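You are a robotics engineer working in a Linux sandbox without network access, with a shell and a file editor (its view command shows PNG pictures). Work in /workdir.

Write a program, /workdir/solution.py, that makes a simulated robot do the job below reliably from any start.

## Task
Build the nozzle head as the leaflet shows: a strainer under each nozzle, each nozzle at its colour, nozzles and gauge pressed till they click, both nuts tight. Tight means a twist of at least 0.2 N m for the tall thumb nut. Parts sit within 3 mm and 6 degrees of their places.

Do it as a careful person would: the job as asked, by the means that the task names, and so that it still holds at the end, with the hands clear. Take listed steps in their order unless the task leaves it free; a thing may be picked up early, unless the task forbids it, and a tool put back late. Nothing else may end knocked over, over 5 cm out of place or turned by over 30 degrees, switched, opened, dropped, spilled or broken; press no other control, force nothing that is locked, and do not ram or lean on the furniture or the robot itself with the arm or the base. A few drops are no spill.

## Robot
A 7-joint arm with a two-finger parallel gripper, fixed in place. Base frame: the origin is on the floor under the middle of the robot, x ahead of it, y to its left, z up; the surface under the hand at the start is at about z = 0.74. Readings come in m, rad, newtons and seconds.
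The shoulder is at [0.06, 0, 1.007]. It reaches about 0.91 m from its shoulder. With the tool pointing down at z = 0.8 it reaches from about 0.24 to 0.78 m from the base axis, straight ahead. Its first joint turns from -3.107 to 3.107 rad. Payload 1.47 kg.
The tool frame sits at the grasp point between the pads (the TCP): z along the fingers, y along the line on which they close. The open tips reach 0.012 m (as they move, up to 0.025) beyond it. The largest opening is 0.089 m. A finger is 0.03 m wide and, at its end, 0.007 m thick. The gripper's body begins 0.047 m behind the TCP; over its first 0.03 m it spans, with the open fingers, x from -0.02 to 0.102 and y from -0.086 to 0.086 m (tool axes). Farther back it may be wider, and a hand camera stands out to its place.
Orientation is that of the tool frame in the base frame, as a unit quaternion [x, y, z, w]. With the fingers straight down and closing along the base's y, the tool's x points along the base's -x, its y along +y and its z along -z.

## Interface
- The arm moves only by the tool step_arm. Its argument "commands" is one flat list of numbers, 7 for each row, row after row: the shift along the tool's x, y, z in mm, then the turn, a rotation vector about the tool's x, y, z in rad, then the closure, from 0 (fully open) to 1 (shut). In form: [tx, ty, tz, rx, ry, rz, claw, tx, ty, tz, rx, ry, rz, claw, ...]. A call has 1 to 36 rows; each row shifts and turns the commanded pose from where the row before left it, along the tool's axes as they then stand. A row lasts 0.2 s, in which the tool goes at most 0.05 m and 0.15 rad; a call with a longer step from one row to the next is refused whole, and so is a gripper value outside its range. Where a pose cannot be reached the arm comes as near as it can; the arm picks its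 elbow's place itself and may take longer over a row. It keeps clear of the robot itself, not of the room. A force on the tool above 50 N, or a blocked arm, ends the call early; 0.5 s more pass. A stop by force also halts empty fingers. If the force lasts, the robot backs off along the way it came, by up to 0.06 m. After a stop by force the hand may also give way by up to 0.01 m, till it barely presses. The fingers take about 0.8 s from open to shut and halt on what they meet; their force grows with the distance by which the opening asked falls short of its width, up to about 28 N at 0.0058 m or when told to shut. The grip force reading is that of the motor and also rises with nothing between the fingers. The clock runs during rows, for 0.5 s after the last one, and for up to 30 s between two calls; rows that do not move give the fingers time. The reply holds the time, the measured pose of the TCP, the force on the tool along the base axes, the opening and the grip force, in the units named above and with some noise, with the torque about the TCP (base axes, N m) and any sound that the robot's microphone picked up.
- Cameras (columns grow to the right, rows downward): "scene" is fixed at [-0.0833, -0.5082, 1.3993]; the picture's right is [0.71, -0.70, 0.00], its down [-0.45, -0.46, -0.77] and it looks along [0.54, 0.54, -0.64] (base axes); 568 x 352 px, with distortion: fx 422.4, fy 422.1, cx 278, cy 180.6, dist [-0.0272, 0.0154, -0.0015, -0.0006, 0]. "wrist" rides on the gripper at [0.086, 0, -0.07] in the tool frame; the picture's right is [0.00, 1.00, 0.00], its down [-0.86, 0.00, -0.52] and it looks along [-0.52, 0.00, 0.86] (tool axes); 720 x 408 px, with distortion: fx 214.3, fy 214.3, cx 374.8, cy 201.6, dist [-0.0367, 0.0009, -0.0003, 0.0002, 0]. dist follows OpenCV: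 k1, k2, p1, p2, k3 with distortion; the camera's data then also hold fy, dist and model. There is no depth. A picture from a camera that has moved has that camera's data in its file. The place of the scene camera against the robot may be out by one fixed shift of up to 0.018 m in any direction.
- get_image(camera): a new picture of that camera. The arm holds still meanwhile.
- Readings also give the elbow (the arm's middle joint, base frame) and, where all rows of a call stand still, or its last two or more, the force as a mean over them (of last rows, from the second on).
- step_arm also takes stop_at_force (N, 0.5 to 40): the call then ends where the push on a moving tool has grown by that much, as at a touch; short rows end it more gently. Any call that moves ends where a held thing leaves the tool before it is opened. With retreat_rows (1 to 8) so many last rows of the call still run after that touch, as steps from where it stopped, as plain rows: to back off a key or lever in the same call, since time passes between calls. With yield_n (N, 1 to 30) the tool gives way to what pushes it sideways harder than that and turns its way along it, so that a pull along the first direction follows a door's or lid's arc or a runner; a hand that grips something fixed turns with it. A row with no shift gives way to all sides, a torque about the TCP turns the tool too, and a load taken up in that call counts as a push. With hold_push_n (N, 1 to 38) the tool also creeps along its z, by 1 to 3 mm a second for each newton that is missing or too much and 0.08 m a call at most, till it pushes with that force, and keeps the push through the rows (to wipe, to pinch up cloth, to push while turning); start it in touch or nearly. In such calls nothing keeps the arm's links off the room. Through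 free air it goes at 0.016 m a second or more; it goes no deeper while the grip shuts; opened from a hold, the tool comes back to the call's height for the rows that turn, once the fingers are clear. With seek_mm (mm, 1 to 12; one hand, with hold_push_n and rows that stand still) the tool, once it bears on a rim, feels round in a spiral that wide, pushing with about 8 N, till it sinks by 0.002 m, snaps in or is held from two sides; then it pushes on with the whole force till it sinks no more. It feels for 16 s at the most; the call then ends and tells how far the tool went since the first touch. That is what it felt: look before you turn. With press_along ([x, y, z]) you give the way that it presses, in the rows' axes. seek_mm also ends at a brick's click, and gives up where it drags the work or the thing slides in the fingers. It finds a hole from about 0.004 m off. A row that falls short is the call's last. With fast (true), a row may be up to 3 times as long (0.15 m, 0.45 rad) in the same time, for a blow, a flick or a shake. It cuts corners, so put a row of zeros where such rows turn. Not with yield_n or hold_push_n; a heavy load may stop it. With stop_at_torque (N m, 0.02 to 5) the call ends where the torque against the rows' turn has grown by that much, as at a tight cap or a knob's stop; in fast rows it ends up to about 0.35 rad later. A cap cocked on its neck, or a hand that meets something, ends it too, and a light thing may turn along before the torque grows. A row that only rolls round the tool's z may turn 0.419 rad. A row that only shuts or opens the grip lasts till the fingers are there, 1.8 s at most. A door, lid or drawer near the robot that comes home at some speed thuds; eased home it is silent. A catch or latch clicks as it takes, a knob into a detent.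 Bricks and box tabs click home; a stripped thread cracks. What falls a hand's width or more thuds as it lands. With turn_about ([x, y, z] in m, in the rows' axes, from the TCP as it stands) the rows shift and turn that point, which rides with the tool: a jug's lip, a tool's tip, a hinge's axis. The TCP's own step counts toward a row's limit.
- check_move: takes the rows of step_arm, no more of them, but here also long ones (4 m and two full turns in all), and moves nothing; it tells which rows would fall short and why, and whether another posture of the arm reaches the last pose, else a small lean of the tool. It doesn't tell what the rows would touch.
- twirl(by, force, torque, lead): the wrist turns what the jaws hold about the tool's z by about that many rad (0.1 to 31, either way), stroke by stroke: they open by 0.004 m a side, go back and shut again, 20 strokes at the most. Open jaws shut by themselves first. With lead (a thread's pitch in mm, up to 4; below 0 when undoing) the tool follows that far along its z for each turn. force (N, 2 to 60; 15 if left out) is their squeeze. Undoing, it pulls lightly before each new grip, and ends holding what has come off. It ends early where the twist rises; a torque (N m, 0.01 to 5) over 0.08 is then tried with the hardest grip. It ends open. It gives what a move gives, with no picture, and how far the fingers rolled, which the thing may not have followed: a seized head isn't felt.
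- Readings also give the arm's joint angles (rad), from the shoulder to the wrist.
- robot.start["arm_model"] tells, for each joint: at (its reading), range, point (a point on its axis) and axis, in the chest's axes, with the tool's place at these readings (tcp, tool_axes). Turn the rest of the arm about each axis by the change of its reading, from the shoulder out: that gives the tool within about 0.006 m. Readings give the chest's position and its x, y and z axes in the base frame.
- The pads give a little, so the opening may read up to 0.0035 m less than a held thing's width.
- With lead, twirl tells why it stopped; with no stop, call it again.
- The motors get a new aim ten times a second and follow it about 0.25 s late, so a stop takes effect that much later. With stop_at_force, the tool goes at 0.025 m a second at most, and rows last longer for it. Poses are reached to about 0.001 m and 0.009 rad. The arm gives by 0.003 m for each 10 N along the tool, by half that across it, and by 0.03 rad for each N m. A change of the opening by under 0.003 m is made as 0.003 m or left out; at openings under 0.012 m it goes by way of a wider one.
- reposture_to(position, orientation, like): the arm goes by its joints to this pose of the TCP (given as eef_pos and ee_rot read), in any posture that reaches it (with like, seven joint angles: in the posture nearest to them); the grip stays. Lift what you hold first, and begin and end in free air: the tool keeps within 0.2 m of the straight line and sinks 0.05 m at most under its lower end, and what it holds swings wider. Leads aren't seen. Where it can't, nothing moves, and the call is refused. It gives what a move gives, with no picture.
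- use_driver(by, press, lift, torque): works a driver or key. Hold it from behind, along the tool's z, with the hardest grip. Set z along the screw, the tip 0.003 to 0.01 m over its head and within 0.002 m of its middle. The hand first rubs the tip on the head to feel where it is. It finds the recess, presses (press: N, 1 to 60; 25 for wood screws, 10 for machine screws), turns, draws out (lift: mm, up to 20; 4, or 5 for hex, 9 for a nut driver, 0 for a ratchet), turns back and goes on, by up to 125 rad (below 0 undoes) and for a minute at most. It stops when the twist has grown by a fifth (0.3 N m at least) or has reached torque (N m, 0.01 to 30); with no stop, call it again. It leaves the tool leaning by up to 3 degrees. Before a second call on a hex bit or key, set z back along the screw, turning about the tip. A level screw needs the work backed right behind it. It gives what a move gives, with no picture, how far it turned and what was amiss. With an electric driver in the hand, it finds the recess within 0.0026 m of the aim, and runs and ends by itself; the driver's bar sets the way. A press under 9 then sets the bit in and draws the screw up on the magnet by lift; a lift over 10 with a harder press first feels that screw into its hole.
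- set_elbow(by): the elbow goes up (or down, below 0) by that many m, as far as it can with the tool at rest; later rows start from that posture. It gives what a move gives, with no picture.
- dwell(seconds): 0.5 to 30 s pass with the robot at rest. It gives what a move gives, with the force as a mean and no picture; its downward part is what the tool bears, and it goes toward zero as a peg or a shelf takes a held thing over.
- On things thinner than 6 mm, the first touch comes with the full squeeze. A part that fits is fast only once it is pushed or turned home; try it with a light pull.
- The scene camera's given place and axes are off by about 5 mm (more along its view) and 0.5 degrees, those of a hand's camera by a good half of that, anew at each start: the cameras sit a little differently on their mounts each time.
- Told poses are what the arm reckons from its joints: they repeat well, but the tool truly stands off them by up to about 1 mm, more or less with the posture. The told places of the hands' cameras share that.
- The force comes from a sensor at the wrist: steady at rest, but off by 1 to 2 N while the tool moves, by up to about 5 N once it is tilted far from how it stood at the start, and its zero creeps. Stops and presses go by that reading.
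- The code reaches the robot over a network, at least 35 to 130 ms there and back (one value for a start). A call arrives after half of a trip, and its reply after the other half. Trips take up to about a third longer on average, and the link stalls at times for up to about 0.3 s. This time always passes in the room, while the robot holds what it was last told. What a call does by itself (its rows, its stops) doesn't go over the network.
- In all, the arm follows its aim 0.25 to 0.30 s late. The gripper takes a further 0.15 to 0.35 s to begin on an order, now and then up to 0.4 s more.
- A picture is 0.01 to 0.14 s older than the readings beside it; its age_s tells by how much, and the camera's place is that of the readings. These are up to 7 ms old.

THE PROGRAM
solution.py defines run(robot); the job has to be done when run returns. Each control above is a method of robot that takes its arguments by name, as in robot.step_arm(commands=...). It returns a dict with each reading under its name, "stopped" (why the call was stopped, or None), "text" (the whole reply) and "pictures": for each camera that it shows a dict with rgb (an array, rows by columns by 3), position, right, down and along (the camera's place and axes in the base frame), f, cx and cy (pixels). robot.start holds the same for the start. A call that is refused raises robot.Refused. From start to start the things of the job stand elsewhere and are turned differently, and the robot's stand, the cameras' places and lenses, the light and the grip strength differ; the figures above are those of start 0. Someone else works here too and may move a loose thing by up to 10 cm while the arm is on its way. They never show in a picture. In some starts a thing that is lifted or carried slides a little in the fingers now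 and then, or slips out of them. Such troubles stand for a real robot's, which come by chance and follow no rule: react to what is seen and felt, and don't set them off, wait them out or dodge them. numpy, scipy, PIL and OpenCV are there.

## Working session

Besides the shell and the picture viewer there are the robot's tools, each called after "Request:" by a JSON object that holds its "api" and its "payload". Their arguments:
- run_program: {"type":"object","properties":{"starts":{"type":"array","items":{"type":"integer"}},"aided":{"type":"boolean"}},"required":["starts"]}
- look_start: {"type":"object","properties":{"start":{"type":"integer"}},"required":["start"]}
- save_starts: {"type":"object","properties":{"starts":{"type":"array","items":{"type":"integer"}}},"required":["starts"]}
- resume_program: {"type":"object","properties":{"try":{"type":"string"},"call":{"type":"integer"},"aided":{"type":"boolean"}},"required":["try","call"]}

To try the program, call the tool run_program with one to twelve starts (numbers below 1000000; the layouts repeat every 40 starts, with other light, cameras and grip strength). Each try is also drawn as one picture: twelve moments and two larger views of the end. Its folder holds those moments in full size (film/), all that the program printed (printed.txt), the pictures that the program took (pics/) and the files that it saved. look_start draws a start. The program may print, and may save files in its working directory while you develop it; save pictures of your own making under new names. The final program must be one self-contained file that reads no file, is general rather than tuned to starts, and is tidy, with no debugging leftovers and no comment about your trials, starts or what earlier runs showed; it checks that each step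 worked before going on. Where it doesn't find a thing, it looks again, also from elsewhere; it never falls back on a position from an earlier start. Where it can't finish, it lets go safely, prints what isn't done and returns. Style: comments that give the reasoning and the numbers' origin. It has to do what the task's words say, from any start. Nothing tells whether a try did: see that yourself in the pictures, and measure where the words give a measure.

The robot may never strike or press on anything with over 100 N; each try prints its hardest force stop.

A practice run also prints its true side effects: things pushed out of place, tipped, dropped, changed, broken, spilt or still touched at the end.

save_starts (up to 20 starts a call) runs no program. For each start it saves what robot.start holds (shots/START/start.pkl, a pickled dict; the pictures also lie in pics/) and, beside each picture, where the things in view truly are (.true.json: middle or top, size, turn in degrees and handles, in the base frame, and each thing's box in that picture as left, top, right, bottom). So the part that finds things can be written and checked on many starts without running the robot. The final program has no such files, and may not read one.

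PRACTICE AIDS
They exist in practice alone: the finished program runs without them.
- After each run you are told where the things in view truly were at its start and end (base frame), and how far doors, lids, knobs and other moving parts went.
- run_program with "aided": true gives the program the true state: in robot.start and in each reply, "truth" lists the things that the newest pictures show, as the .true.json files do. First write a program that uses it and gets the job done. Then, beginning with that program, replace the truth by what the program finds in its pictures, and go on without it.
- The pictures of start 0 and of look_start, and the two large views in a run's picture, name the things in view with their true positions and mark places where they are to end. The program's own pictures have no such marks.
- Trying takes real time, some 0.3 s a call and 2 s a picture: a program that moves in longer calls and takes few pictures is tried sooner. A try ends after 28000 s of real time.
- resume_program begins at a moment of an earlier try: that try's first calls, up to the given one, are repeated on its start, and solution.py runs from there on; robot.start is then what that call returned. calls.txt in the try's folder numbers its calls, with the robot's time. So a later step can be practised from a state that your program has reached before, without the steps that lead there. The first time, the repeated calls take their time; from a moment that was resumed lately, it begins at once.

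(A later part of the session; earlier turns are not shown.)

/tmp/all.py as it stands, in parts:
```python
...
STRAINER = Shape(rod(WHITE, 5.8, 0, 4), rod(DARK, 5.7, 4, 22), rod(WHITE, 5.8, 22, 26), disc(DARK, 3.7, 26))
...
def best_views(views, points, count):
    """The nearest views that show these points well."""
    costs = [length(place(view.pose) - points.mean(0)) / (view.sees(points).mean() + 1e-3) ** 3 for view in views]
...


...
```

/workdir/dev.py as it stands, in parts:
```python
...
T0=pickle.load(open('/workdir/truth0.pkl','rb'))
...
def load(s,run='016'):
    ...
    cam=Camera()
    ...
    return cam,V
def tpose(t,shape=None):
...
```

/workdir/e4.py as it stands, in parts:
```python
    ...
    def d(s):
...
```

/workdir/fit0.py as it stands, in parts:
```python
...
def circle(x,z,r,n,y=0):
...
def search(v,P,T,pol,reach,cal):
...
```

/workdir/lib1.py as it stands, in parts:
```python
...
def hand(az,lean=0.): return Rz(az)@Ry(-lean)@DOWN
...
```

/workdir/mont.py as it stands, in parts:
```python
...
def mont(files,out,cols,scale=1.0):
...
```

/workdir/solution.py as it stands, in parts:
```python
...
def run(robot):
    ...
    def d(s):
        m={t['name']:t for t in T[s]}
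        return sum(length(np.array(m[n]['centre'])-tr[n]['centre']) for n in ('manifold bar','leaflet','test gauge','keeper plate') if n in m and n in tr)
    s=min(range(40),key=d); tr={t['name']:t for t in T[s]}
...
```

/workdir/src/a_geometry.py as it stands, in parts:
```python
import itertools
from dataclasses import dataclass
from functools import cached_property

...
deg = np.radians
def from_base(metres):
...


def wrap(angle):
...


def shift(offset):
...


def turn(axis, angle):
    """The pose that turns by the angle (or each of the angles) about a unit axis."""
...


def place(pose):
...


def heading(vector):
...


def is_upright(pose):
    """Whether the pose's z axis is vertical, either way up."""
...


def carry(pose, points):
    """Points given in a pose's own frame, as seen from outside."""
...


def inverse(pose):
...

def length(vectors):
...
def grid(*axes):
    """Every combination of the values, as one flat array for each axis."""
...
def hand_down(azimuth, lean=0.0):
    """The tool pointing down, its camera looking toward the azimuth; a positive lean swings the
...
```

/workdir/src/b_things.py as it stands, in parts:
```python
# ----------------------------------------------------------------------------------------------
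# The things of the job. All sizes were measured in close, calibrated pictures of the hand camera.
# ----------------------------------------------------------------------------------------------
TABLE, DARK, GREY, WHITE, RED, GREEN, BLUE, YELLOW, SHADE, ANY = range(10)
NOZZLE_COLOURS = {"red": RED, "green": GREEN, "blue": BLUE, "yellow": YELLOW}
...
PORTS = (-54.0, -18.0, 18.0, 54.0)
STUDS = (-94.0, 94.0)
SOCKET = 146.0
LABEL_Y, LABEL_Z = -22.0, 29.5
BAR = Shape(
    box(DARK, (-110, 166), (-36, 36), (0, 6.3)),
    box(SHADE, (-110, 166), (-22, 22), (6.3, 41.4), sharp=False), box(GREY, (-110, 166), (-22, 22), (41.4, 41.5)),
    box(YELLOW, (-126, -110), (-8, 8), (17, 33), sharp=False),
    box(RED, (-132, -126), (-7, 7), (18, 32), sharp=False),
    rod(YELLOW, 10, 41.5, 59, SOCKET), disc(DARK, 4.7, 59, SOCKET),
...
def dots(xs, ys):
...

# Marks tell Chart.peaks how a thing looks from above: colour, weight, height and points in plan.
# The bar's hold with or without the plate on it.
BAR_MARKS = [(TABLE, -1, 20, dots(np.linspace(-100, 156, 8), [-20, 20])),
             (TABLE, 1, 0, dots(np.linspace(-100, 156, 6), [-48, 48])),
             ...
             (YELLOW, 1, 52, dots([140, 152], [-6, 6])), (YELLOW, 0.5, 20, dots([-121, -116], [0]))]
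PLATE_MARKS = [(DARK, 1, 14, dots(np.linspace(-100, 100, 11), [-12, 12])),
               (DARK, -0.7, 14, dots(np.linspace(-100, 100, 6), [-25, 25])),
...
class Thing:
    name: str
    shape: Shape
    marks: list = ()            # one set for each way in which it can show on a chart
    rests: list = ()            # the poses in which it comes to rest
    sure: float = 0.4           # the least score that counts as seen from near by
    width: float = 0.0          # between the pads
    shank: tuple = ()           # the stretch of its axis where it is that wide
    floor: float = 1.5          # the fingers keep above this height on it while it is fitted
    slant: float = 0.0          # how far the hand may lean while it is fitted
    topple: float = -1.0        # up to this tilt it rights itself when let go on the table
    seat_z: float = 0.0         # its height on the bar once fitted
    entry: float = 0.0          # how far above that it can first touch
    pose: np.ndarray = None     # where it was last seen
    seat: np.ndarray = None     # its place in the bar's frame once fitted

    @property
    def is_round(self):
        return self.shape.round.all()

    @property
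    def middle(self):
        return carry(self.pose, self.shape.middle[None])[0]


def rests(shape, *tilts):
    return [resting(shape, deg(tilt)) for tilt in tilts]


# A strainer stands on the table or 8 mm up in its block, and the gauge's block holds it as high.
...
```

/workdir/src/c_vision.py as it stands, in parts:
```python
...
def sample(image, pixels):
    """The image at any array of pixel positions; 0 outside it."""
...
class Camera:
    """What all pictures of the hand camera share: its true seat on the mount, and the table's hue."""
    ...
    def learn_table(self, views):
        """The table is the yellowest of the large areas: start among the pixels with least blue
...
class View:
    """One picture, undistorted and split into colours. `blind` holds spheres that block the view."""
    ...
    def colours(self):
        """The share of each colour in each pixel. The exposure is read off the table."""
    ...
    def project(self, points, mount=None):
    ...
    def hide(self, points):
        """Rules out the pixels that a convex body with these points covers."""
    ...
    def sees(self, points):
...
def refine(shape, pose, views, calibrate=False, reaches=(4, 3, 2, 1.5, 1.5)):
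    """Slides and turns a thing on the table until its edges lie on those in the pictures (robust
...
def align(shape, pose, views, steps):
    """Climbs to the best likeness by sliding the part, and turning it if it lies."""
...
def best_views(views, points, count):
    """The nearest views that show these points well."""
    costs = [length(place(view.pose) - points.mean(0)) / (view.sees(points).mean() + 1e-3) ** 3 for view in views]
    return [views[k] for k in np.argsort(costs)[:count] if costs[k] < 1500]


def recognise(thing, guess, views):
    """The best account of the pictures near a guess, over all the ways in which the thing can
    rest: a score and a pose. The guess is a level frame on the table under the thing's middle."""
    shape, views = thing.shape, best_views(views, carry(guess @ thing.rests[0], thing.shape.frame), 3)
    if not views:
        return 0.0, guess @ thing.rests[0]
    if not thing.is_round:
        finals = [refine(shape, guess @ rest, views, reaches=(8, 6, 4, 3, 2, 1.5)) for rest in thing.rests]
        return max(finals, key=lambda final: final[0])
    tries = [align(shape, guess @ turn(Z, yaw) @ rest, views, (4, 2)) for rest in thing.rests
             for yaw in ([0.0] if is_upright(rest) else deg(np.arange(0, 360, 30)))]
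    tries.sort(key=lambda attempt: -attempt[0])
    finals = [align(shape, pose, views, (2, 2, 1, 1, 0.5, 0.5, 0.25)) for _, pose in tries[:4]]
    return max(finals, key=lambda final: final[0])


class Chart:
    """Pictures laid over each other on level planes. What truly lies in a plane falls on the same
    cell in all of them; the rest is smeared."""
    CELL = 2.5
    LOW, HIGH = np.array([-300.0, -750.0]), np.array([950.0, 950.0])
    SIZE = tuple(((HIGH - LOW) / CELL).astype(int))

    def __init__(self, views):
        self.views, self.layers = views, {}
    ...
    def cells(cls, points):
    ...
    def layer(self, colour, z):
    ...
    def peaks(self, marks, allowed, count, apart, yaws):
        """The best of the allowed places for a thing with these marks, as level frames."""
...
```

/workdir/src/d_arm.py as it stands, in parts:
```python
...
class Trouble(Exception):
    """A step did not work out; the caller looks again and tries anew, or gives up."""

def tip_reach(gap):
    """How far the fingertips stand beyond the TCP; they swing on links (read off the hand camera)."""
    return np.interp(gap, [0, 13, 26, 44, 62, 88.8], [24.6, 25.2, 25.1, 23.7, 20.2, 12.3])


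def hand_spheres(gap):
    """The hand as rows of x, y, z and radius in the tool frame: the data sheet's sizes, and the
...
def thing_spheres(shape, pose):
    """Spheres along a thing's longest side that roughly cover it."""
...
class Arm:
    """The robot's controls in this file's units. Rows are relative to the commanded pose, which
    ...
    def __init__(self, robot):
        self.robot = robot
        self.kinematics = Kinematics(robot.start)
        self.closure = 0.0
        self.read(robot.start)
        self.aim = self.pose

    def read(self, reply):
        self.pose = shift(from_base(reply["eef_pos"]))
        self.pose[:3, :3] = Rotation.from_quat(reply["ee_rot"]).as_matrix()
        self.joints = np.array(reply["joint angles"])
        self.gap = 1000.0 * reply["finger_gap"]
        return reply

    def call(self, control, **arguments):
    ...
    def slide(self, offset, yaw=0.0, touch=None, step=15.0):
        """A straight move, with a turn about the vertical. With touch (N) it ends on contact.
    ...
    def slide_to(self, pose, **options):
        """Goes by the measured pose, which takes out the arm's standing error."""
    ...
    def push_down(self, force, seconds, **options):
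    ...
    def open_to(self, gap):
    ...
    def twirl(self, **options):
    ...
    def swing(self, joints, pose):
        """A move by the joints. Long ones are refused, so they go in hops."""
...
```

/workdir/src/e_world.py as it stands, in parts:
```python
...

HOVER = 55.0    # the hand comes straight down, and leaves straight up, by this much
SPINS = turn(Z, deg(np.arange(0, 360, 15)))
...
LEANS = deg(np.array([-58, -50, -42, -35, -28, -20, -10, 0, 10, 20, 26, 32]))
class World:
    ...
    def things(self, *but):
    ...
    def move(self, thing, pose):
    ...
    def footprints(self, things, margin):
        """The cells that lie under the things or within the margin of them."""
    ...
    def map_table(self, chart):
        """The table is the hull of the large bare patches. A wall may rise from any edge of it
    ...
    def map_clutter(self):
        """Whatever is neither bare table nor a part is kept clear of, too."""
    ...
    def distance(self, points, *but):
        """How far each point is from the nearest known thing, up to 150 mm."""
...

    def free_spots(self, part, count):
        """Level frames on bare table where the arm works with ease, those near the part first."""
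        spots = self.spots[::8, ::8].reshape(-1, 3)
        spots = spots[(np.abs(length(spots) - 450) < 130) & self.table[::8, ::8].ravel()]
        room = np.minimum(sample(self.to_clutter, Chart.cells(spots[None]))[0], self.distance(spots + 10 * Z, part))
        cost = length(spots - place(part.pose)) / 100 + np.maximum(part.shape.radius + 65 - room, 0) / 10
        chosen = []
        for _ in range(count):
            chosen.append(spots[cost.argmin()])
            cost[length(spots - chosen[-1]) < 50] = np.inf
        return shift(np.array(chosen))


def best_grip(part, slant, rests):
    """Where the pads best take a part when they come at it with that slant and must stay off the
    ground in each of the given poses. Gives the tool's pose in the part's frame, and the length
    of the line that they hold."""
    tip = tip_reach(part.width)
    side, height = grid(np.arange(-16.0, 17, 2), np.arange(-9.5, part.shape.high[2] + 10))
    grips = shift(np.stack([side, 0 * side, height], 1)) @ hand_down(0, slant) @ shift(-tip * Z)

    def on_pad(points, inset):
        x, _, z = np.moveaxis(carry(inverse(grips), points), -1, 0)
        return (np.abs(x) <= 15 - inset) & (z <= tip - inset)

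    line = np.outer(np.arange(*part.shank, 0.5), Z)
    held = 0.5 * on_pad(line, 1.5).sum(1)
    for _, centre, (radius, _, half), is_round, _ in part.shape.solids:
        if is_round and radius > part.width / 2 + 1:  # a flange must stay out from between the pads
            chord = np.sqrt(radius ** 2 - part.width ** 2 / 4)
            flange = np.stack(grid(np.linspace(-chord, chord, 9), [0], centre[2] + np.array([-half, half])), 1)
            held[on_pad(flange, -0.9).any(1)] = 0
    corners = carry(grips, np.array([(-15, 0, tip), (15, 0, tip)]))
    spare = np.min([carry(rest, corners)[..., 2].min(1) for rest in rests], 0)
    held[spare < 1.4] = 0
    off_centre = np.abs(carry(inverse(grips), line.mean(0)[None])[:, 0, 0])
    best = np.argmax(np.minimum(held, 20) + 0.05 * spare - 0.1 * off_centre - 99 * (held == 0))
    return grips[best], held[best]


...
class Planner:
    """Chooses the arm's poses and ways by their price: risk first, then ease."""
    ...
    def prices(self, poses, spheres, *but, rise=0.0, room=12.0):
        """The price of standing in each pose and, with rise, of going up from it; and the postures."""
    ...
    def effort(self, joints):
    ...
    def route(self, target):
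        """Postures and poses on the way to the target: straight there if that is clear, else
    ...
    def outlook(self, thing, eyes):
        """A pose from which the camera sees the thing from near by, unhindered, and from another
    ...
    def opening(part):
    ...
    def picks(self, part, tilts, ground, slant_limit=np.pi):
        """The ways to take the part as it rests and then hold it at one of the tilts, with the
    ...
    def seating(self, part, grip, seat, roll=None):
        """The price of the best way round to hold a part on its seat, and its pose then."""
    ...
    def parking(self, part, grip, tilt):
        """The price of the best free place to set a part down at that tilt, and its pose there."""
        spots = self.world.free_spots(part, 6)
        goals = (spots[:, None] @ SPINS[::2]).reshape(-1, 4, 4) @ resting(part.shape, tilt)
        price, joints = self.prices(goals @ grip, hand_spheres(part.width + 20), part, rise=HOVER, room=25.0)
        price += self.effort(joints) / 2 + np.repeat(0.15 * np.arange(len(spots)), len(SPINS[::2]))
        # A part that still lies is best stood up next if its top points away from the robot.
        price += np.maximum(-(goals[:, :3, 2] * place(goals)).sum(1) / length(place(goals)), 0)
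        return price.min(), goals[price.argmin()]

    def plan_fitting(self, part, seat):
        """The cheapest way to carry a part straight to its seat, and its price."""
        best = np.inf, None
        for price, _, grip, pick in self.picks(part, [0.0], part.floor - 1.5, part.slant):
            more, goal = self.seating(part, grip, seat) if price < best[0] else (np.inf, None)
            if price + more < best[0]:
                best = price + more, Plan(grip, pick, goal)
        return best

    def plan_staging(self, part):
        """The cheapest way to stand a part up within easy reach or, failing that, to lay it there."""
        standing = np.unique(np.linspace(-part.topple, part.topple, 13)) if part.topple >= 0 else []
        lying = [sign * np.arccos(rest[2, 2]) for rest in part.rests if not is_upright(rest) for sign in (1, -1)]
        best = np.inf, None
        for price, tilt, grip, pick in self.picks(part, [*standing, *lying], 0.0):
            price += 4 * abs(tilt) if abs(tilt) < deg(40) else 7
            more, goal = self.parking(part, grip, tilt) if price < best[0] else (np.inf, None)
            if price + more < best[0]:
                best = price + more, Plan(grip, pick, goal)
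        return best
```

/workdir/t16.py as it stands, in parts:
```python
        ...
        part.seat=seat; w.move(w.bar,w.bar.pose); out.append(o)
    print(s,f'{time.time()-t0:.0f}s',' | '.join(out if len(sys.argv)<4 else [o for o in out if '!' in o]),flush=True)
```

```bash
cd /workdir; python - <<'E'
p='/workdir/src/b_things.py'; s=open(p).read()
i=s.index('BAR_MARKS ='); j=s.index('PLATE_MARKS =')
s=s[:i]+'''BAR_MARKS = [(TABLE, -1, 20, dots(np.linspace(-117, 139, 8), [-20, 20])),
             (TABLE, 1, 0, dots(np.linspace(-117, 139, 6), [-48, 48])),
             (WHITE, 0.5, 40, dots([103, 113, 143], [-15, 15])),
             (YELLOW, 1, 52, dots([123, 135], [-6, 6])), (YELLOW, 0.5, 20, dots([-138, -133], [0]))]
'''+s[j:]
s=s.replace("height and points in plan.\n# The bar's hold","height and points in plan\n# about its middle. The bar's hold")
s=s.replace('''        return carry(self.pose, self.shape.middle[None])[0]
''','''        return carry(self.pose, self.shape.middle[None])[0]

    @property
    def spot(self):
        """The level frame on the table under its middle."""
        return shift(self.middle * (X + Y)) @ turn(Z, heading(self.pose[:3, 1]) - np.pi / 2)
''')
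open(p,'w').write(s)

p='/workdir/src/c_vision.py'; s=open(p).read()
s=s.replace('''class Chart:''','''def follow(thing, pose, view):
    """The score and pose of a thing that should show within a few mm of that pose."""
    if thing.is_round:
        return align(thing.shape, pose, [view], (2, 1, 1, 0.5, 0.5, 0.25))
    return refine(thing.shape, pose, [view])


def read_labels(bar, views):
    """The colours of the labels on the bar's flank, port by port, or None if they are in doubt."""
    votes = np.zeros((len(PORTS), len(NOZZLE_COLOURS)))
    for view, side in itertools.product(views, (-1, 1)):
        eye = place(inverse(bar.pose) @ view.pose)
        for port, x in enumerate(PORTS):
            if side * eye[1] - LABEL_Y > 0.25 * length(eye - x * X):
                patch = np.stack(grid(x + np.arange(-10, 11, 2), [side * LABEL_Y], LABEL_Z + np.arange(-3, 4)), 1)
                points = carry(bar.pose, patch)
                votes[port] += [(sample(view.colours[colour], view.project(points)) * view.sees(points)).mean() / 255
                                for colour in NOZZLE_COLOURS.values()]
    orders = sorted(itertools.permutations(range(len(PORTS))), key=lambda order: -np.trace(votes[:, order]))
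    best, next_best = (np.trace(votes[:, order]) for order in orders[:2])
    return [list(NOZZLE_COLOURS)[k] for k in orders[0]] if best - next_best > 0.3 + 0.1 * best else None


class Chart:''')
open(p,'w').write(s)
p='/workdir/src/b_things.py'; s=open(p).read()
s=s.replace("LABEL_Y, LABEL_Z = -22.0, 29.5","LABEL_Y, LABEL_Z = 22.0, 29.5")
open(p,'w').write(s)

p='/workdir/src/d_arm.py'; s=open(p).read()
s=s.replace('''        self.closure = 0.0
        self.read''','''        self.closure, self.snapped = 0.0, False
        self.read''')
s=s.replace('''        self.gap = 1000.0 * reply["finger_gap"]
''','''        self.gap = 1000.0 * reply["finger_gap"]
        self.snapped |= bool(re.search(r"heard:.*(snap|click)", reply["text"]))
''')
open(p,'w').write(s)
p='/workdir/src/a_geometry.py'; s=open(p).read()
s=s.replace("import itertools\n","import itertools\nimport re\n")
open(p,'w').write(s)

p='/workdir/src/e_world.py'; s=open(p).read()
s=s.replace('''HOVER = 55.0 ''','''HOVER = 50.0 ''')
s=s.replace('''def best_grip(''','''def best_grip(''')
s=s.replace('''    def free_spots(self''','''    def sightings(self, thing, chart, count=1):
        """Where the chart's pictures may show so many things of a kind, as scores and poses, best
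        first. Places that other things take up are left out."""
        allowed = self.table & ~self.footprints(self.things(thing), 3)
        yaws = [0.0] if thing.is_round else deg(np.arange(0, 360, 4))
        seeds = []
        for marks in thing.marks:
            for seed in chart.peaks(marks, allowed, 4 + 2 * count, min(thing.shape.radius, 30), yaws):
                if all(length(place(seed) - place(other)) > 6 for other in seeds):
                    seeds.append(seed)
        finds = []
        for score, pose in sorted((recognise(thing, seed, chart.views) for seed in seeds), key=lambda find: -find[0]):
            middle = carry(pose, thing.shape.middle[None])
            apart = all(length(middle - carry(other, thing.shape.middle[None])) > 18 for _, other in finds)
            if score > 0.5 * thing.sure and apart and self.distance(middle, thing)[0] > 4:
                finds.append((score, pose))
        return finds

    def free_spots(self''')
s=s.replace('''    def plan_fitting(self''','''    def pressing(self, part):
        """The pose in which the shut fingertips rest on the middle of a fitted part's top."""
        slants = LEANS[np.abs(LEANS) < deg(30)]
        tips = shift(part.shape.high[2] * Z) @ hand_down(0, slants)
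        tips = tips @ shift(np.outer(15 * np.sign(slants), X) - tip_reach(0) * Z)  # their lower corner
        poses = (part.pose @ SPINS[:, None] @ tips).reshape(-1, 4, 4)
        price, joints = self.prices(poses, hand_spheres(0), part, rise=HOVER)
        price += self.effort(joints) + np.tile(4 * np.abs(slants), len(SPINS))
        return poses[price.argmin()]

    def plan_fitting(self''')
s=s.replace('''    def plan_staging(self, part):
        """The cheapest way to stand a part up within easy reach or, failing that, to lay it there."""
        standing = np.unique(np.linspace(-part.topple, part.topple, 13)) if part.topple >= 0 else []
        lying = [sign * np.arccos(rest[2, 2]) for rest in part.rests if not is_upright(rest) for sign in (1, -1)]
        best = np.inf, None
        for price, tilt, grip, pick in self.picks(part, [*standing, *lying], 0.0):
            price += 4 * abs(tilt) if abs(tilt) < deg(40) else 7
            more, goal''','''    def plan_staging(self, part):
        """The cheapest way to stand a part up within easy reach or, failing that, to lay it there."""
        best = np.inf, None
        for price, tilt, grip, pick in self.picks(part, part.parking_tilts, 0.0):
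            more, goal''')
s=s.replace('''        # A part that still lies is best''','''        price += 4 * abs(tilt) if abs(tilt) < deg(40) else 7
        # A part that still lies is best''')
open(p,'w').write(s)
p='/workdir/src/b_things.py'; s=open(p).read()
s=s.replace('''    @property
    def spot(self):''','''    @property
    def parking_tilts(self):
        """The tilts at which it may be let go on the table."""
        standing = np.unique(np.linspace(-self.topple, self.topple, 13)) if self.topple >= 0 else []
        return [*standing, *(sign * np.arccos(rest[2, 2]) for rest in self.rests if not is_upright(rest) for sign in (1, -1))]

    @property
    def spot(self):''')
open(p,'w').write(s)
E
cat > src/f_job.py <<'E'

# ----------------------------------------------------------------------------------------------
# The job
# ----------------------------------------------------------------------------------------------

class Job:
    TRIES = 8  # for each part; standing a nozzle up or fetching it nearer uses one, too

    def __init__(self, robot):
        self.arm, self.world, self.camera = Arm(robot), World(), Camera()
        self.planner = Planner(self.arm, self.world)
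        self.held, self.grip = None, None
        self.ports = {}  # the place along the bar of each nozzle, by its name

    # --- Looking ---

    def travel(self, pose):
        for joints, stop in self.planner.route(pose):
            self.arm.swing(joints, stop)
        self.check_hold()

    def picture(self):
        spheres = self.planner.spheres(self.arm.gap)
        view = View(self.camera, self.arm.robot.get_image(camera="wrist")["pictures"]["wrist"],
                    np.c_[carry(self.arm.pose, spheres[:, :3]), spheres[:, 3]])
        self.hide_leaflet(view)
        for part in self.world.parts:
            if part.seat is not None:
                view.hide(carry(part.pose, part.shape.frame))
        return view

    def hide_leaflet(self, view):
        """Its drawings look just like the parts."""
        if self.world.leaflet.pose is not None:
            sheet = np.stack(grid(np.linspace(-212, 212, 15), [0], np.linspace(0, 299, 11)), 1)
            view.hide(carry(self.world.leaflet.pose, sheet))

    def sweep(self, radius, height, azimuth, first=-60):
        """Pictures along an arc around the shoulder, wherever the hand has room. Turned sideways,
        the camera takes in a strip 800 mm wide."""
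        poses = turn(Z, deg(np.arange(first, 100, 17))) @ shift([radius, 0, height]) @ hand_down(azimuth)
        price, joints = self.planner.prices(poses, self.planner.spheres(self.arm.gap), room=30.0)
        if abs(joints[-1, 0] - self.arm.joints[0]) < abs(joints[0, 0] - self.arm.joints[0]):
            poses, price = poses[::-1], price[::-1]
        views = []
        for pose in poses[price < 2.5]:
            self.travel(pose)
            views.append(self.picture())
        return views

    def inspect(self, thing, count=2):
        """Close pictures from different sides."""
        views = []
        for _ in range(count):
            self.travel(self.planner.outlook(thing, [place(view.pose) for view in views]))
            views.append(self.picture())
        return views

    def find(self, thing):
        """Makes sure where a thing is and how it rests: first where it was last seen, then around
        there, then all over the table. Every guess is looked at from near by."""
        near = []

        def confirm(guesses):
            for guess in guesses:
                self.world.move(thing, guess)
                views = self.inspect(thing)
                score, pose = recognise(thing, thing.spot, views)
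                if score >= thing.sure:
                    self.world.move(thing, pose)
                    return True
                near.extend(views)
            return False

        def sightings(views):
            return [pose for _, pose in self.world.sightings(thing, Chart(views))[:3]]

        if thing.pose is not None and (confirm([thing.pose]) or confirm(sightings(near))):
            return
        for side, first in ((1, -60), (-1, -52)):
            views = self.sweep(400, 190, side * np.pi / 2, first) + self.sweep(600, 150, -side * np.pi / 2, first)
            if confirm(sightings(views)):
                return
        thing.pose = None
        raise Missing(f"the {thing.name} is nowhere to be seen")

    def survey(self):
        world, views = self.world, []
        # The leaflet stands about 500 mm or more from the shoulder and leans away, so this arc is free.
        for side, first in ((1, -60), (-1, -52)):
            views += self.sweep(400, 190, side * np.pi / 2, first)
            self.camera.learn_table(views)
            chart = Chart(views)
            world.map_table(chart)
            for thing in (world.leaflet, world.bar):
                thing.pose = next((pose for _, pose in world.sightings(thing, chart)), None)
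            if world.leaflet.pose is not None and world.bar.pose is not None:
                break
        else:
            raise Missing("the leaflet or the bar is nowhere to be seen")
        for view in views:
            self.hide_leaflet(view)

        # Seen from all sides, the bar tells how the camera truly sits on the hand.
        near = self.inspect(world.bar, 4)
        score, pose = refine(BAR, world.bar.pose, near, calibrate=True, reaches=(8, 6, 4, 3, 2, 1.5, 1.5))
        if score < 0.5:
            self.camera.mount = np.eye(4)
            world.bar.pose = world.leaflet.pose = None
            raise Trouble("the bar does not show where it was sighted")
        world.move(world.bar, pose)
        order = read_labels(world.bar, near + views) or read_labels(world.bar, self.inspect(world.bar, 6))
        if order is None:
            raise Trouble("the labels cannot be read")
        self.ports = {f"{colour} nozzle": x for colour, x in zip(order, PORTS)}

        chart = Chart(views + near + self.sweep(600, 150, -np.pi / 2))
        world.map_table(chart)
        # The most distinct things go first, so that their places are ruled out for the others.
        for kind in ([world.plate], *([nozzle] for nozzle in world.nozzles), world.nuts, [world.gauge], world.strainers):
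            for part, (_, pose) in zip(kind, world.sightings(kind[0], chart, len(kind))):
                part.pose = pose
        world.map_clutter()

    def sight_bar(self):
        """Corrects the bar's pose from where the hand is. Gives the picture, or None if the bar
        does not show there."""
        bar, view = self.world.bar, self.picture()
        score, pose = follow(bar, bar.pose, view)
        if score < bar.sure:
            return None
        self.world.move(bar, pose)
        return view

    # --- Handling ---

    def is_gripping(self, part):
        """The pads give, so the opening may read up to 3.5 mm less than the width."""
        return -4.0 < self.arm.gap - part.width < 2.5

    def check_hold(self):
        if self.held and not self.is_gripping(self.held):
            raise Trouble(f"the {self.held.name} has slipped")

    def take(self, part, plan):
        arm = self.arm
        arm.open_to(self.planner.opening(part))
        self.travel(shift(HOVER * Z) @ plan.pick)
        score, pose = follow(part, part.pose, self.picture())
        if score < 0.7 * part.sure or length(place(pose) - place(part.pose)) > 4:
            raise Trouble(f"the {part.name} is no longer where it was")
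        pick, part.pose = pose @ inverse(part.pose) @ plan.pick, pose
        blocked = arm.slide_to(shift(0.7 * HOVER * Z) @ pick, touch=6, step=5) or arm.slide_to(pick, touch=5, step=4)
        if blocked and arm.pose[2, 3] - pick[2, 3] > 2.5:
            raise Trouble(f"something is in the way to the {part.name}")
        arm.open_to(0)
        if not self.is_gripping(part):
            raise Trouble(f"the fingers missed the {part.name}")
        self.held, self.grip = part, plan.grip
        self.planner.load = thing_spheres(part.shape, inverse(plan.grip))
        part.pose, self.taken_from = None, part.pose
        arm.slide(HOVER * Z)
        self.check_hold()

    def forget_load(self):
        """From here on the held part counts as standing where the hand has it."""
        self.held.pose = self.arm.pose @ inverse(self.grip)
        self.held, self.planner.load = None, np.zeros((0, 4))

    def let_go(self, rise, spread=12):
        self.arm.open_to(self.held.width + spread)
        self.forget_load()
        self.arm.slide(rise * Z)

    def set_down(self, goal):
        pose = goal @ self.grip
        self.travel(shift(HOVER * Z) @ pose)
        if not self.arm.slide_to(shift(10 * Z) @ pose, touch=5, step=5):
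            self.arm.slide_to(shift(-1.5 * Z) @ pose, touch=3, step=2)
        self.check_hold()
        self.let_go(HOVER, spread=20)

    def lower_onto(self, seat, goal, roll=None):
        """Brings the held part over its seat and down until it bears. Gives a function that tells
        how far above the seat the hand has it."""
        arm, bar, part = self.arm, self.world.bar, self.held
        goal = self.planner.seating(part, self.grip, seat, roll)[1]
        relative = inverse(bar.pose) @ goal @ self.grip
        self.travel(shift((part.entry + HOVER) * Z) @ bar.pose @ relative)
        if not self.sight_bar():
            self.find(bar)
            relative = inverse(bar.pose) @ self.planner.seating(part, self.grip, seat, roll)[1] @ self.grip
            self.travel(shift((part.entry + HOVER) * Z) @ bar.pose @ relative)
        pose = bar.pose @ relative
        if not arm.slide_to(shift((part.entry + 10) * Z) @ pose, touch=5, step=5):
            arm.slide_to(pose, touch=3, step=2)
        self.check_hold()
        return lambda: arm.pose[2, 3] - pose[2, 3]

    def seek(self, above, free, force=6):
        """While the held part bears on a rim, more than `free` mm above its seat, the hand feels
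        round for the way in."""
        for _ in range(3):
            before = above()
            if before < free:
                return
            self.arm.push_down(force, 0.6, seek_mm=4)
            self.check_hold()
            if before - above() < 1.5:
                return

    def check_seated(self, part, seat):
        """Looks whether the part that was just let go shows on its seat."""
        view = self.sight_bar()
        pose = self.world.bar.pose @ seat
        score, seen = follow(part, pose, view or self.picture())
        if score < 0.0 * part.sure or length(place(seen) - place(pose)) > 30:
            raise Trouble(f"the {part.name} does not show on its seat")

    # --- The five kinds of step, each with the part in the hand ---

    def mount_strainer(self, part, seat, goal):
        above = self.lower_onto(seat, goal)
        self.seek(above, 4)
        if above() > 8:
            raise Trouble("the strainer does not go into its port")
        self.let_go(part.entry + HOVER)

    def mount_nozzle(self, part, seat, goal):
        above = self.lower_onto(seat, goal)
        self.seek(above, 7)
        if above() > 9:
            raise Trouble(f"the {part.name} does not go over its strainer")
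        # It snaps at about 15 N; the fingertips bear on its flange.
        self.arm.push_down(28, 3)
        if not self.arm.snapped:
            self.arm.push_down(32, 0.6, seek_mm=3)
        if not self.arm.snapped:
            raise Trouble(f"the {part.name} does not click")
        self.let_go(part.entry + HOVER)

    def mount_plate(self, part, seat, goal):
        above = self.lower_onto(seat, goal)
        self.seek(above, 2.5)
        if above() > 6:
            raise Trouble("the plate does not go over the studs")
        self.let_go(part.entry + HOVER)

    def mount_nut(self, part, seat, goal):
        # Each stroke rolls the wrist on by 2.6 rad, so it starts half of that from the middle.
        above = self.lower_onto(seat, goal, roll=-1.3)
        self.seek(above, 10.5)  # the thread takes 8 mm above the seat
        if above() > 13:
            raise Trouble("the nut does not go onto its stud")
        self.forget_load()
        for _ in range(5):
            # M8 has a pitch of 1.25 mm; half as much torque again as asked leaves a margin.
            reply = self.arm.twirl(by=25, force=15, torque=0.3, lead=1.25)
            if "rose to the torque" in reply["text"]:
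                break
        else:
            raise Trouble("the nut does not come tight")
        if above() > 4:
            raise Trouble("the nut binds above its seat")
        self.arm.slide((part.entry + HOVER) * Z)

    def mount_gauge(self, part, seat, goal):
        above = self.lower_onto(seat, goal)
        self.seek(above, 4)
        if above() > 8:
            raise Trouble("the gauge does not go into its socket")
        self.let_go(part.entry + HOVER)
        # It snaps at about 17 N, nearly what makes it slide in the pads, so it is pressed from above.
        part.pose = self.world.bar.pose @ seat
        pose = self.planner.pressing(part)
        self.arm.open_to(0)
        self.travel(shift(HOVER * Z) @ pose)
        self.arm.slide_to(pose, touch=4, step=3)
        self.arm.push_down(26, 3)
        self.arm.slide(HOVER * Z)
        if not self.arm.snapped:
            raise Trouble("the gauge does not click")

    def recover(self):
        """Leaves the hand empty and raised, with whatever it still held set down on the table."""
        arm, part = self.arm, self.held
        if part and self.is_gripping(part):
            arm.slide(HOVER * Z)
            part.pose = self.taken_from
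            offers = [self.planner.parking(part, self.grip, tilt) for tilt in part.parking_tilts]
            part.pose = None
            self.set_down(min(offers, key=lambda offer: offer[0])[1])
            return
        if part:
            self.forget_load()
            part.pose = part.spot @ part.rests[0]
        arm.open_to(max(arm.gap + 10, 30))
        arm.slide(np.clip(150 - arm.pose[2, 3], 5, HOVER + 20) * Z)

    def attempt(self, step, *arguments):
        """Repeats a step until it reports success, with a fresh start after every trouble."""
        shaken = False
        for _ in range(self.TRIES):
            try:
                if shaken:
                    self.recover()
                shaken = False
                if step(*arguments) is not False:
                    return
            except Trouble as trouble:
                print(f"Trying again: {trouble}.")
                shaken = True
        raise Missing("too many tries have failed")

    def fit(self, part, x, mount):
        """Takes a part to its seat, or, if it lies or is too far off for that, stands it nearer."""
        seat = shift([x, 0, part.seat_z])
        self.find(part)
        price, plan = self.planner.plan_fitting(part, seat)
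        if price > 5:
            detour, staging = self.planner.plan_staging(part)
            if detour + 3 < price:
                self.take(part, staging)
                self.set_down(staging.goal)
                return False
        if plan is None:
            raise Trouble(f"the {part.name} cannot be reached")
        self.take(part, plan)
        self.arm.snapped = False
        mount(part, seat, plan.goal)
        self.check_seated(part, seat)
        part.seat = seat
        self.world.move(part, None)

    def build(self):
        """The leaflet's steps, in its order."""
        world = self.world
        self.attempt(self.survey)
        for part, x, mount in (*((part, x, self.mount_strainer) for part, x in zip(world.strainers, PORTS)),
                               *((part, self.ports[part.name], self.mount_nozzle) for part in world.nozzles),
                               (world.plate, 0.0, self.mount_plate),
                               *((part, x, self.mount_nut) for part, x in zip(world.nuts, STUDS)),
                               (world.gauge, SOCKET, self.mount_gauge)):
            self.attempt(self.fit, part, x, mount)

    def retire(self):
        self.recover()
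        self.travel(turn(Z, heading(place(self.arm.pose))) @ shift([380, 0, 260]) @ hand_down(np.pi))


def run(robot):
    job = Job(robot)
    try:
        job.build()
    except Missing as reason:
        print(f"Giving up: {reason}.")
    try:
        job.retire()
    except Trouble as trouble:
        print(f"The hand stays where it is: {trouble}.")
    left = [part.name for part in job.world.parts if part.seat is None]
    print(f"Not fitted: {', '.join(left)}." if left else "The nozzle head is built.")
E
python - <<'E'
p='/workdir/src/d_arm.py'; s=open(p).read()
s=s.replace('''def tip_reach(''','''class Missing(Exception):
    """The job cannot be finished."""


def tip_reach(''')
open(p,'w').write(s)
E
cat > wrap.py <<'E'

# ---- dev wrapper ----
import pickle as _pk, time as _tm, traceback as _tb
_LOG=[]; _REC=[]; _ST={'n':0,'t':0.0,'truth':[], 'job':None}
def _log(*a):
    _LOG.append(f"[{_ST['n']:3d} {_ST['t']:5.0f}s] "+' '.join(str(x) for x in a))
class _Proxy:
    def __init__(s,r):
        s.r=r; s.start=r.start; s.Refused=r.Refused; _REC.append(('start',{},s.strip(r.start)))
    def strip(s,rep):
        rep=dict(rep); 
        if rep.get('pictures'): rep['pictures']={k:{**v,'rgb':cv2.imencode('.png',v['rgb'])[1]} for k,v in rep['pictures'].items() if k=='wrist'}
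        return rep
    def __getattr__(s,name):
        def f(**kw):
            try: rep=getattr(s.r,name)(**kw)
            except s.Refused as e:
                _REC.append((name,kw,str(e))); _log('REFUSED',name,e); raise
            _ST['n']+=1; _ST['t']=rep.get('t',_ST['t'])
            if name=='get_image': _ST['truth']=rep.get('truth',[])
            _REC.append((name,kw,s.strip(rep) if name=='get_image' else {k:v for k,v in rep.items() if k!='pictures'}))
            h=re.findall(r'heard:.*',rep['text'])
            if name=='twirl' or rep.get('stopped') or h or 'hold_push_n' in kw:
                _log('   ',name,{k:v for k,v in kw.items() if k in('stop_at_force','hold_push_n','seek_mm')},'|',str(rep.get('stopped'))[:150],h,'z %.1f gap %.1f F'%(rep['eef_pos'][2]*1000-740,rep['finger_gap']*1000),np.round(rep['force'],0), rep['text'][:0])
            return rep
        return f
def _err(thing,pose):
    m=carry(pose,thing.shape.middle[None])[0]; key={'bar':'manifold bar'}.get(thing.name,thing.name)
    c=[t for t in _ST['truth'] if key in t['name'] and 'block' not in t['name'] and 'rest' not in t['name']]
    s='at %s tilt %.0f'%(m.round(0),np.degrees(np.arccos(np.clip(pose[2,2],-1,1))))
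    if not c: return s
    t=min(c,key=lambda t:length(from_base(t['centre'])-m))
    return s+' err %s ttilt %s'%((m-from_base(t['centre'])).round(1),t['tilt'])+('' if thing.is_round and is_upright(pose) else ' dyaw %.1f'%np.degrees(wrap(heading(pose[:3,1])-np.pi/2-deg(t['yaw']))))
def _lean(P): return int(round(np.degrees(np.arctan2(-P[2,0],-P[2,2]))))
def _spy(owner,name,after=None,before=None):
    g=globals(); f=getattr(owner,name) if owner else g[name]
    def w(*a,**k):
        if before: before(*a,**k)
        r=f(*a,**k)
        if after: after(r,*a,**k)
        return r
    setattr(owner,name,w) if owner else g.__setitem__(name,w)
_Q={'q':0}
_spy(World,'sightings',before=lambda *a,**k:_Q.update(q=1),after=lambda r,w,t,*a,**k:(_Q.update(q=0),_log('sightings',t.name,[(round(float(s),2),*carry(p,t.shape.middle[None])[0].round().astype(int).tolist()) for s,p in r[:7]])))
_spy(None,'recognise',after=lambda r,t,*a:_Q['q'] or _log('recognise',t.name,'%.2f'%r[0],_err(t,r[1])))
_spy(None,'follow',after=lambda r,t,p,v:_log('  follow',t.name,'%.2f'%r[0],'moved',(carry(r[1],t.shape.middle[None])-carry(p,t.shape.middle[None]))[0].round(1),_err(t,r[1])))
_spy(None,'read_labels',after=lambda r,*a:_log('labels',r))
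_spy(None,'refine',after=lambda r,*a,**k:k.get('calibrate') and _log('calib %.2f'%r[0],place(a[2][0].camera.mount).round(1)))
for _n in ('plan_fitting','plan_staging'):
    _spy(Planner,_n,after=lambda r,*a,_n=_n:_log(_n,'%.1f'%r[0],r[1] and (_lean(r[1].pick),_lean(r[1].goal@r[1].grip))))
_spy(Job,'fit',before=lambda j,p,x,m:_log('=====',p.name,x))
_spy(Job,'recover',before=lambda j:_log('recover'))
_spy(Job,'seek',before=lambda j,above,*a:_log('  touch above %.1f'%above()),after=lambda r,j,above,*a:_log('  after seek above %.1f'%above()))
_spy(Job,'let_go',before=lambda j,*a,**k:_log('  let go'))
_print=print
def print(*a): _log('!!!',*a); _print(*a)
_run=run
def run(robot):
    t0=_tm.time(); c0=_tm.process_time()
    try: _run(_Proxy(robot))
    except Exception: _log(_tb.format_exc()); _print(_tb.format_exc()[-600:])
    finally:
        _print('calls',_ST['n'],'sim %.0f real %.0f cpu %.0f'%(_ST['t'],_tm.time()-t0,_tm.process_time()-c0))
        open('log.txt','w').write('\n'.join(_LOG)+'\n'); _pk.dump(_REC,open('rec.pkl','wb'))
E
cat > build.sh <<'E'
#!/bin/bash
cd /workdir; cat src/[0a-f]_*.py > solution.py
[ "$1" = dev ] && cat wrap.py >> solution.py
[ -n "$2" ] && cat $2 >> solution.py
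python -c "import ast;ast.parse(open('solution.py').read())" && wc -l solution.py
E
chmod +x build.sh; ./build.sh dev
cat > t17.py <<'E'
from dev import *
import sys
for s in map(int,sys.argv[1:]):
    cam,V=load(s); w=World(); T=T0[s]; t0=time.time()
    s1=[v for v in V if v.tag=='s1']; ch=Chart(s1); w.map_table(ch)
    def rep(th,f):
        key={'bar':'manifold bar'}.get(th.name,th.name); c=[from_base(t['centre']) for t in T if key in t['name'] and 'block' not in t['name'] and 'rest' not in t['name']]
        print(s,th.name,[(round(float(sc),2),int(min(length((carry(p,th.shape.middle[None])[0]-k)[:2]) for k in c))) for sc,p in f[:7]],f'{time.time()-t0:.0f}s')
    for th in (w.leaflet,w.bar):
        f=w.sightings(th,ch); rep(th,f); th.pose=f[0][1]
    sheet = np.stack(grid(np.linspace(-212, 212, 15), [0], np.linspace(0, 299, 11)), 1)
    for v in V: v.hide(carry(w.leaflet.pose,sheet))
    near=[v for v in V if v.tag=='bar']
    sc,w.bar.pose=refine(BAR,w.bar.pose,near,True,(8,6,4,3,2,1.5,1.5)); print(round(sc,2),read_labels(w.bar,near+s1))
    ch=Chart(V); w.map_table(ch)
    for kind in ([w.plate], *([n] for n in w.nozzles), w.nuts, [w.gauge], w.strainers):
        f=w.sightings(kind[0],ch,len(kind)); rep(kind[0],f)
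        for p,(sc,pose) in zip(kind,f): p.pose=pose
E
(python t17.py 19 20 > /tmp/a.txt 2>&1 & python t17.py 26 35 > /tmp/b.txt 2>&1; wait); cat /tmp/a.txt /tmp/b.txt
```

```text
1576 solution.py
19 leaflet [] 1s
Traceback (most recent call last):
  File "/workdir/t17.py", line 10, in <module>
    f=w.sightings(th,ch); rep(th,f); th.pose=f[0][1]
                                             ~^^^
IndexError: list index out of range
26 leaflet [] 1s
Traceback (most recent call last):
  File "/workdir/t17.py", line 10, in <module>
    f=w.sightings(th,ch); rep(th,f); th.pose=f[0][1]
                                             ~^^^
IndexError: list index out of range
```

```bash
cd /workdir; python - <<'E'
p='/workdir/src/c_vision.py'; s=open(p).read()
i=s.index('    costs = [length(place(view.pose) - points.mean(0))'); j=s.index('def recognise(')
s=s[:i]+'''    shares = np.array([view.sees(points).mean() for view in views])
    costs = np.array([length(place(view.pose) - points.mean(0)) for view in views]) / (shares + 1e-3) ** 3
    return [views[k] for k in np.argsort(costs)[:count] if shares[k] > 0.25 and costs[k] < 3 * costs.min()]


'''+s[j:]
open(p,'w').write(s)
E
(python t17.py 19 20 > /tmp/a.txt 2>&1 & python t17.py 26 35 > /tmp/b.txt 2>&1; wait); cat /tmp/a.txt /tmp/b.txt
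```

```text
19 leaflet [(0.77, 24), (0.67, 129), (0.54, 83)] 1s
19 bar [(0.7, 1), (0.47, 38)] 3s
0.73 ['green', 'red', 'blue', 'yellow']
19 keeper plate [(0.43, 2), (0.32, 38), (0.3, 38)] 6s
19 red nozzle [(0.57, 16)] 7s
19 green nozzle [(0.78, 1)] 7s
19 blue nozzle [(0.69, 0)] 9s
19 yellow nozzle [(0.68, 0), (0.42, 590), (0.35, 542), (0.27, 435)] 12s
19 thumb nut [(0.63, 0), (0.62, 0), (0.35, 183)] 15s
19 gauge [(0.68, 1), (0.53, 447), (0.37, 397), (0.36, 898), (0.31, 549), (0.28, 530), (0.28, 937)] 19s
19 strainer [(0.49, 0), (0.44, 0), (0.44, 0), (0.3, 0), (0.21, 332), (0.21, 121), (0.2, 327)] 28s
20 leaflet [(0.68, 79), (0.48, 47), (0.34, 254)] 1s
20 bar [(0.58, 4)] 3s
0.91 None
20 keeper plate [(0.78, 0), (0.58, 36), (0.49, 35)] 5s
20 red nozzle [(0.72, 0)] 6s
20 green nozzle [(0.76, 0)] 7s
20 blue nozzle [(0.74, 1), (0.27, 566), (0.27, 558)] 9s
20 yellow nozzle [(0.71, 0), (0.44, 437), (0.43, 556), (0.26, 711), (0.26, 305)] 12s
20 thumb nut [(0.82, 0), (0.81, 0), (0.34, 153)] 17s
20 gauge [(0.41, 13), (0.37, 363), (0.37, 385), (0.35, 639), (0.33, 913), (0.32, 925), (0.31, 612)] 21s
20 strainer [(0.26, 400), (0.24, 671), (0.24, 677), (0.24, 260), (0.23, 250), (0.23, 247), (0.23, 235)] 30s
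26 leaflet [(0.82, 27), (0.53, 115), (0.52, 46)] 1s
26 bar [(0.38, 2), (0.3, 55), (0.24, 103), (0.2, 26)] 4s
0.87 ['green', 'red', 'blue', 'yellow']
26 keeper plate [(0.85, 0), (0.66, 35), (0.53, 36), (0.33, 843)] 6s
26 red nozzle [(0.74, 0)] 7s
26 green nozzle [(0.73, 1)] 8s
26 blue nozzle [(0.73, 1), (0.25, 735)] 10s
26 yellow nozzle [(0.69, 1), (0.46, 559), (0.44, 480), (0.28, 398)] 13s
26 thumb nut [(0.85, 0), (0.84, 1), (0.38, 124)] 17s
26 gauge [(0.71, 8), (0.57, 481), (0.36, 1079), (0.36, 569), (0.32, 566), (0.3, 539), (0.3, 431)] 21s
26 strainer [(0.59, 1), (0.57, 1), (0.54, 2), (0.41, 1), (0.22, 351), (0.22, 407), (0.22, 334)] 30s
35 leaflet [(0.81, 24), (0.61, 300)] 1s
35 bar [(0.51, 2), (0.26, 53)] 4s
0.89 None
35 keeper plate [(0.56, 0), (0.53, 35), (0.39, 37), (0.32, 874)] 6s
35 red nozzle [(0.69, 0)] 7s
35 green nozzle [(0.74, 0)] 8s
35 blue nozzle [(0.7, 1)] 10s
35 yellow nozzle [(0.71, 0), (0.4, 397), (0.39, 370), (0.33, 362), (0.32, 309), (0.26, 286)] 12s
35 thumb nut [(0.86, 0), (0.72, 0), (0.34, 140)] 16s
35 gauge [(0.61, 3), (0.47, 445), (0.37, 577), (0.33, 556), (0.26, 986)] 20s
35 strainer [(0.52, 0), (0.48, 1), (0.42, 1), (0.41, 1), (0.25, 284), (0.25, 245), (0.23, 269)] 29s
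```

```bash
cd /workdir; cat > t18.py <<'E'
from dev import *
C=pickle.load(open('cal.pkl','rb'))
ims=[]
for s in (19,20,35):
    cam,V=load(s); cam.mount,Q=C[s]; w=World(); T=T0[s]; w.bar.pose=Q
    for v in V:
        if v.tag!='bar': continue
        eye=place(inverse(Q)@v.pose); r=[]
        for x in PORTS:
            pts=carry(Q,np.stack(grid(x+np.arange(-10,11,2),[-22],LABEL_Z+np.arange(-3,4)),1))
            r.append([round(float((sample(v.colours[c],v.project(pts))).mean()/255),1) for c in NOZZLE_COLOURS.values()])
        if eye[1]<-30:
            print(s,eye.round(),r)
            u=v.project(carry(Q,np.array([[0,-22,29.5]])))[0].astype(int); ims.append(v.rgb[max(u[1]-70,0):u[1]+70,u[0]-90:u[0]+90,::-1])
    if s==20:
        ch=Chart(V); p=w.strainers[0]
        for t in T:
            if 'thimble' in t['name']:
                c=from_base(t['centre']); g=shift(c*[1,1,0]); sc,P=recognise(p,g,V); vs=best_views(V,carry(g@p.rests[0],STRAINER.frame),3)
                print(c.round(),round(sc,2),(carry(P,STRAINER.middle[None])[0]-c).round(1),[int(length(place(v.pose)-c)) for v in vs])
        u=vs[0].project(c[None])[0].astype(int); ims.append(vs[0].rgb[max(u[1]-70,0):u[1]+70,u[0]-90:u[0]+90,::-1])
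mont(ims,'v/a.png',4,2)
D=pickle.load(open('runs/016_start19/survey.pkl','rb'))['views']
print([ [t['centre'] for t in d['truth'] if 'red' in t['name']] for d in D[::4]],[(t['centre'],t['yaw']) for t in T0[19] if 'red' in t['name']])
E
python t18.py
```

```text
19 [-41. -62. 220.] [[0.0, 0.5, 0.0, 0.0], [0.2, 0.0, 0.0, 0.0], [0.0, 0.0, 0.2, 0.0], [0.0, 0.0, 0.0, 0.5]]
19 [ 74. -63. 220.] [[0.0, 0.3, 0.0, 0.0], [0.1, 0.0, 0.0, 0.0], [0.0, 0.0, 0.2, 0.0], [0.0, 0.0, 0.0, 0.9]]
20 [ 94. -31. 222.] [[0.0, 0.0, 0.0, 0.0], [0.0, 0.0, 0.0, 0.0], [0.0, 0.0, 0.0, 0.0], [0.0, 0.0, 0.0, 0.0]]
20 [-22. -72. 222.] [[0.0, 0.7, 0.0, 0.0], [0.3, 0.0, 0.0, 0.0], [0.0, 0.0, 0.4, 0.0], [0.0, 0.0, 0.0, 0.9]]
[ 90. 763.  13.] 0.34 [-0.8 -0.5  0. ] [306, 438, 451]
[331. 670.  13.] 0.16 [-0.8 -0.8  0. ] [326, 341, 390]
[279. 643.  13.] 0.5 [-1.  -0.8  0. ] [270, 312, 324]
[172. 595.  21.] 0.43 [-0.2 -0.8  0. ] [208, 308, 313]
35 [-30. -71. 215.] [[0.0, 0.7, 0.0, 0.0], [0.3, 0.0, 0.0, 0.0], [0.0, 0.0, 0.3, 0.0], [0.0, 0.0, 0.0, 0.7]]
35 [ 84. -52. 215.] [[0.0, 0.3, 0.0, 0.0], [0.1, 0.0, 0.0, 0.0], [0.0, 0.0, 0.1, 0.0], [0.0, 0.0, 0.0, 0.4]]
[[[0.595, 0.567, 0.751]], [[0.595, 0.567, 0.751]], [[0.595, 0.567, 0.751]], [[0.595, 0.567, 0.751]], [[0.595, 0.567, 0.751]], [[0.595, 0.567, 0.751]]] [([0.595, 0.567, 0.751], -165.0)]
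```

View /workdir/v/a.png

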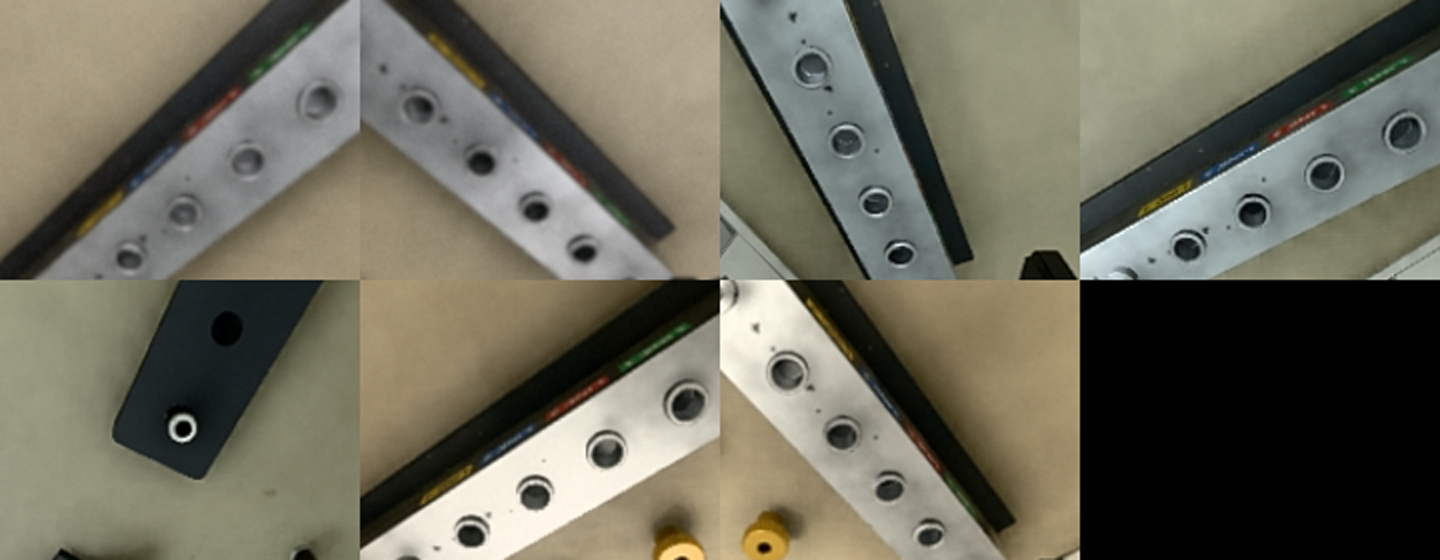

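```bash
cd /workdir; sed -i 's/LABEL_Y > 0.25 \* length/LABEL_Y > 0.15 * length/' src/c_vision.py; cat > t19.py <<'E'
from dev import *
C=pickle.load(open('cal.pkl','rb'))
s=20
cam,V=load(s); cam.mount,Q=C[s]; w=World(); T=T0[s]; w.bar.pose=Q; w.leaflet.pose=tpose([t for t in T if t['name']=='leaflet'][0])
sheet = np.stack(grid(np.linspace(-212, 212, 15), [0], np.linspace(0, 299, 11)), 1)
for v in V: v.hide(carry(w.leaflet.pose,sheet))
ch=Chart(V); w.map_table(ch); p=w.strainers[0]
allowed=w.table&~w.footprints(w.things(),3)
im=(np.dstack([ch.layer(WHITE,26),ch.layer(TABLE,14)*.7,allowed*0.3])*255).astype(np.uint8); im=cv2.resize(im,None,fx=2,fy=2)
for k,m in enumerate(p.marks):
    for sd in ch.peaks(m,allowed,12,15,[0]): cv2.circle(im,tuple(int(x*2) for x in Chart.cells(place(sd))),6+3*k,[(255,255,255),(0,255,255),(0,0,255)][k],1)
cv2.imwrite('v/a.png',im[::-1][:900])
E
python t19.py
```

```text
(no output)
```

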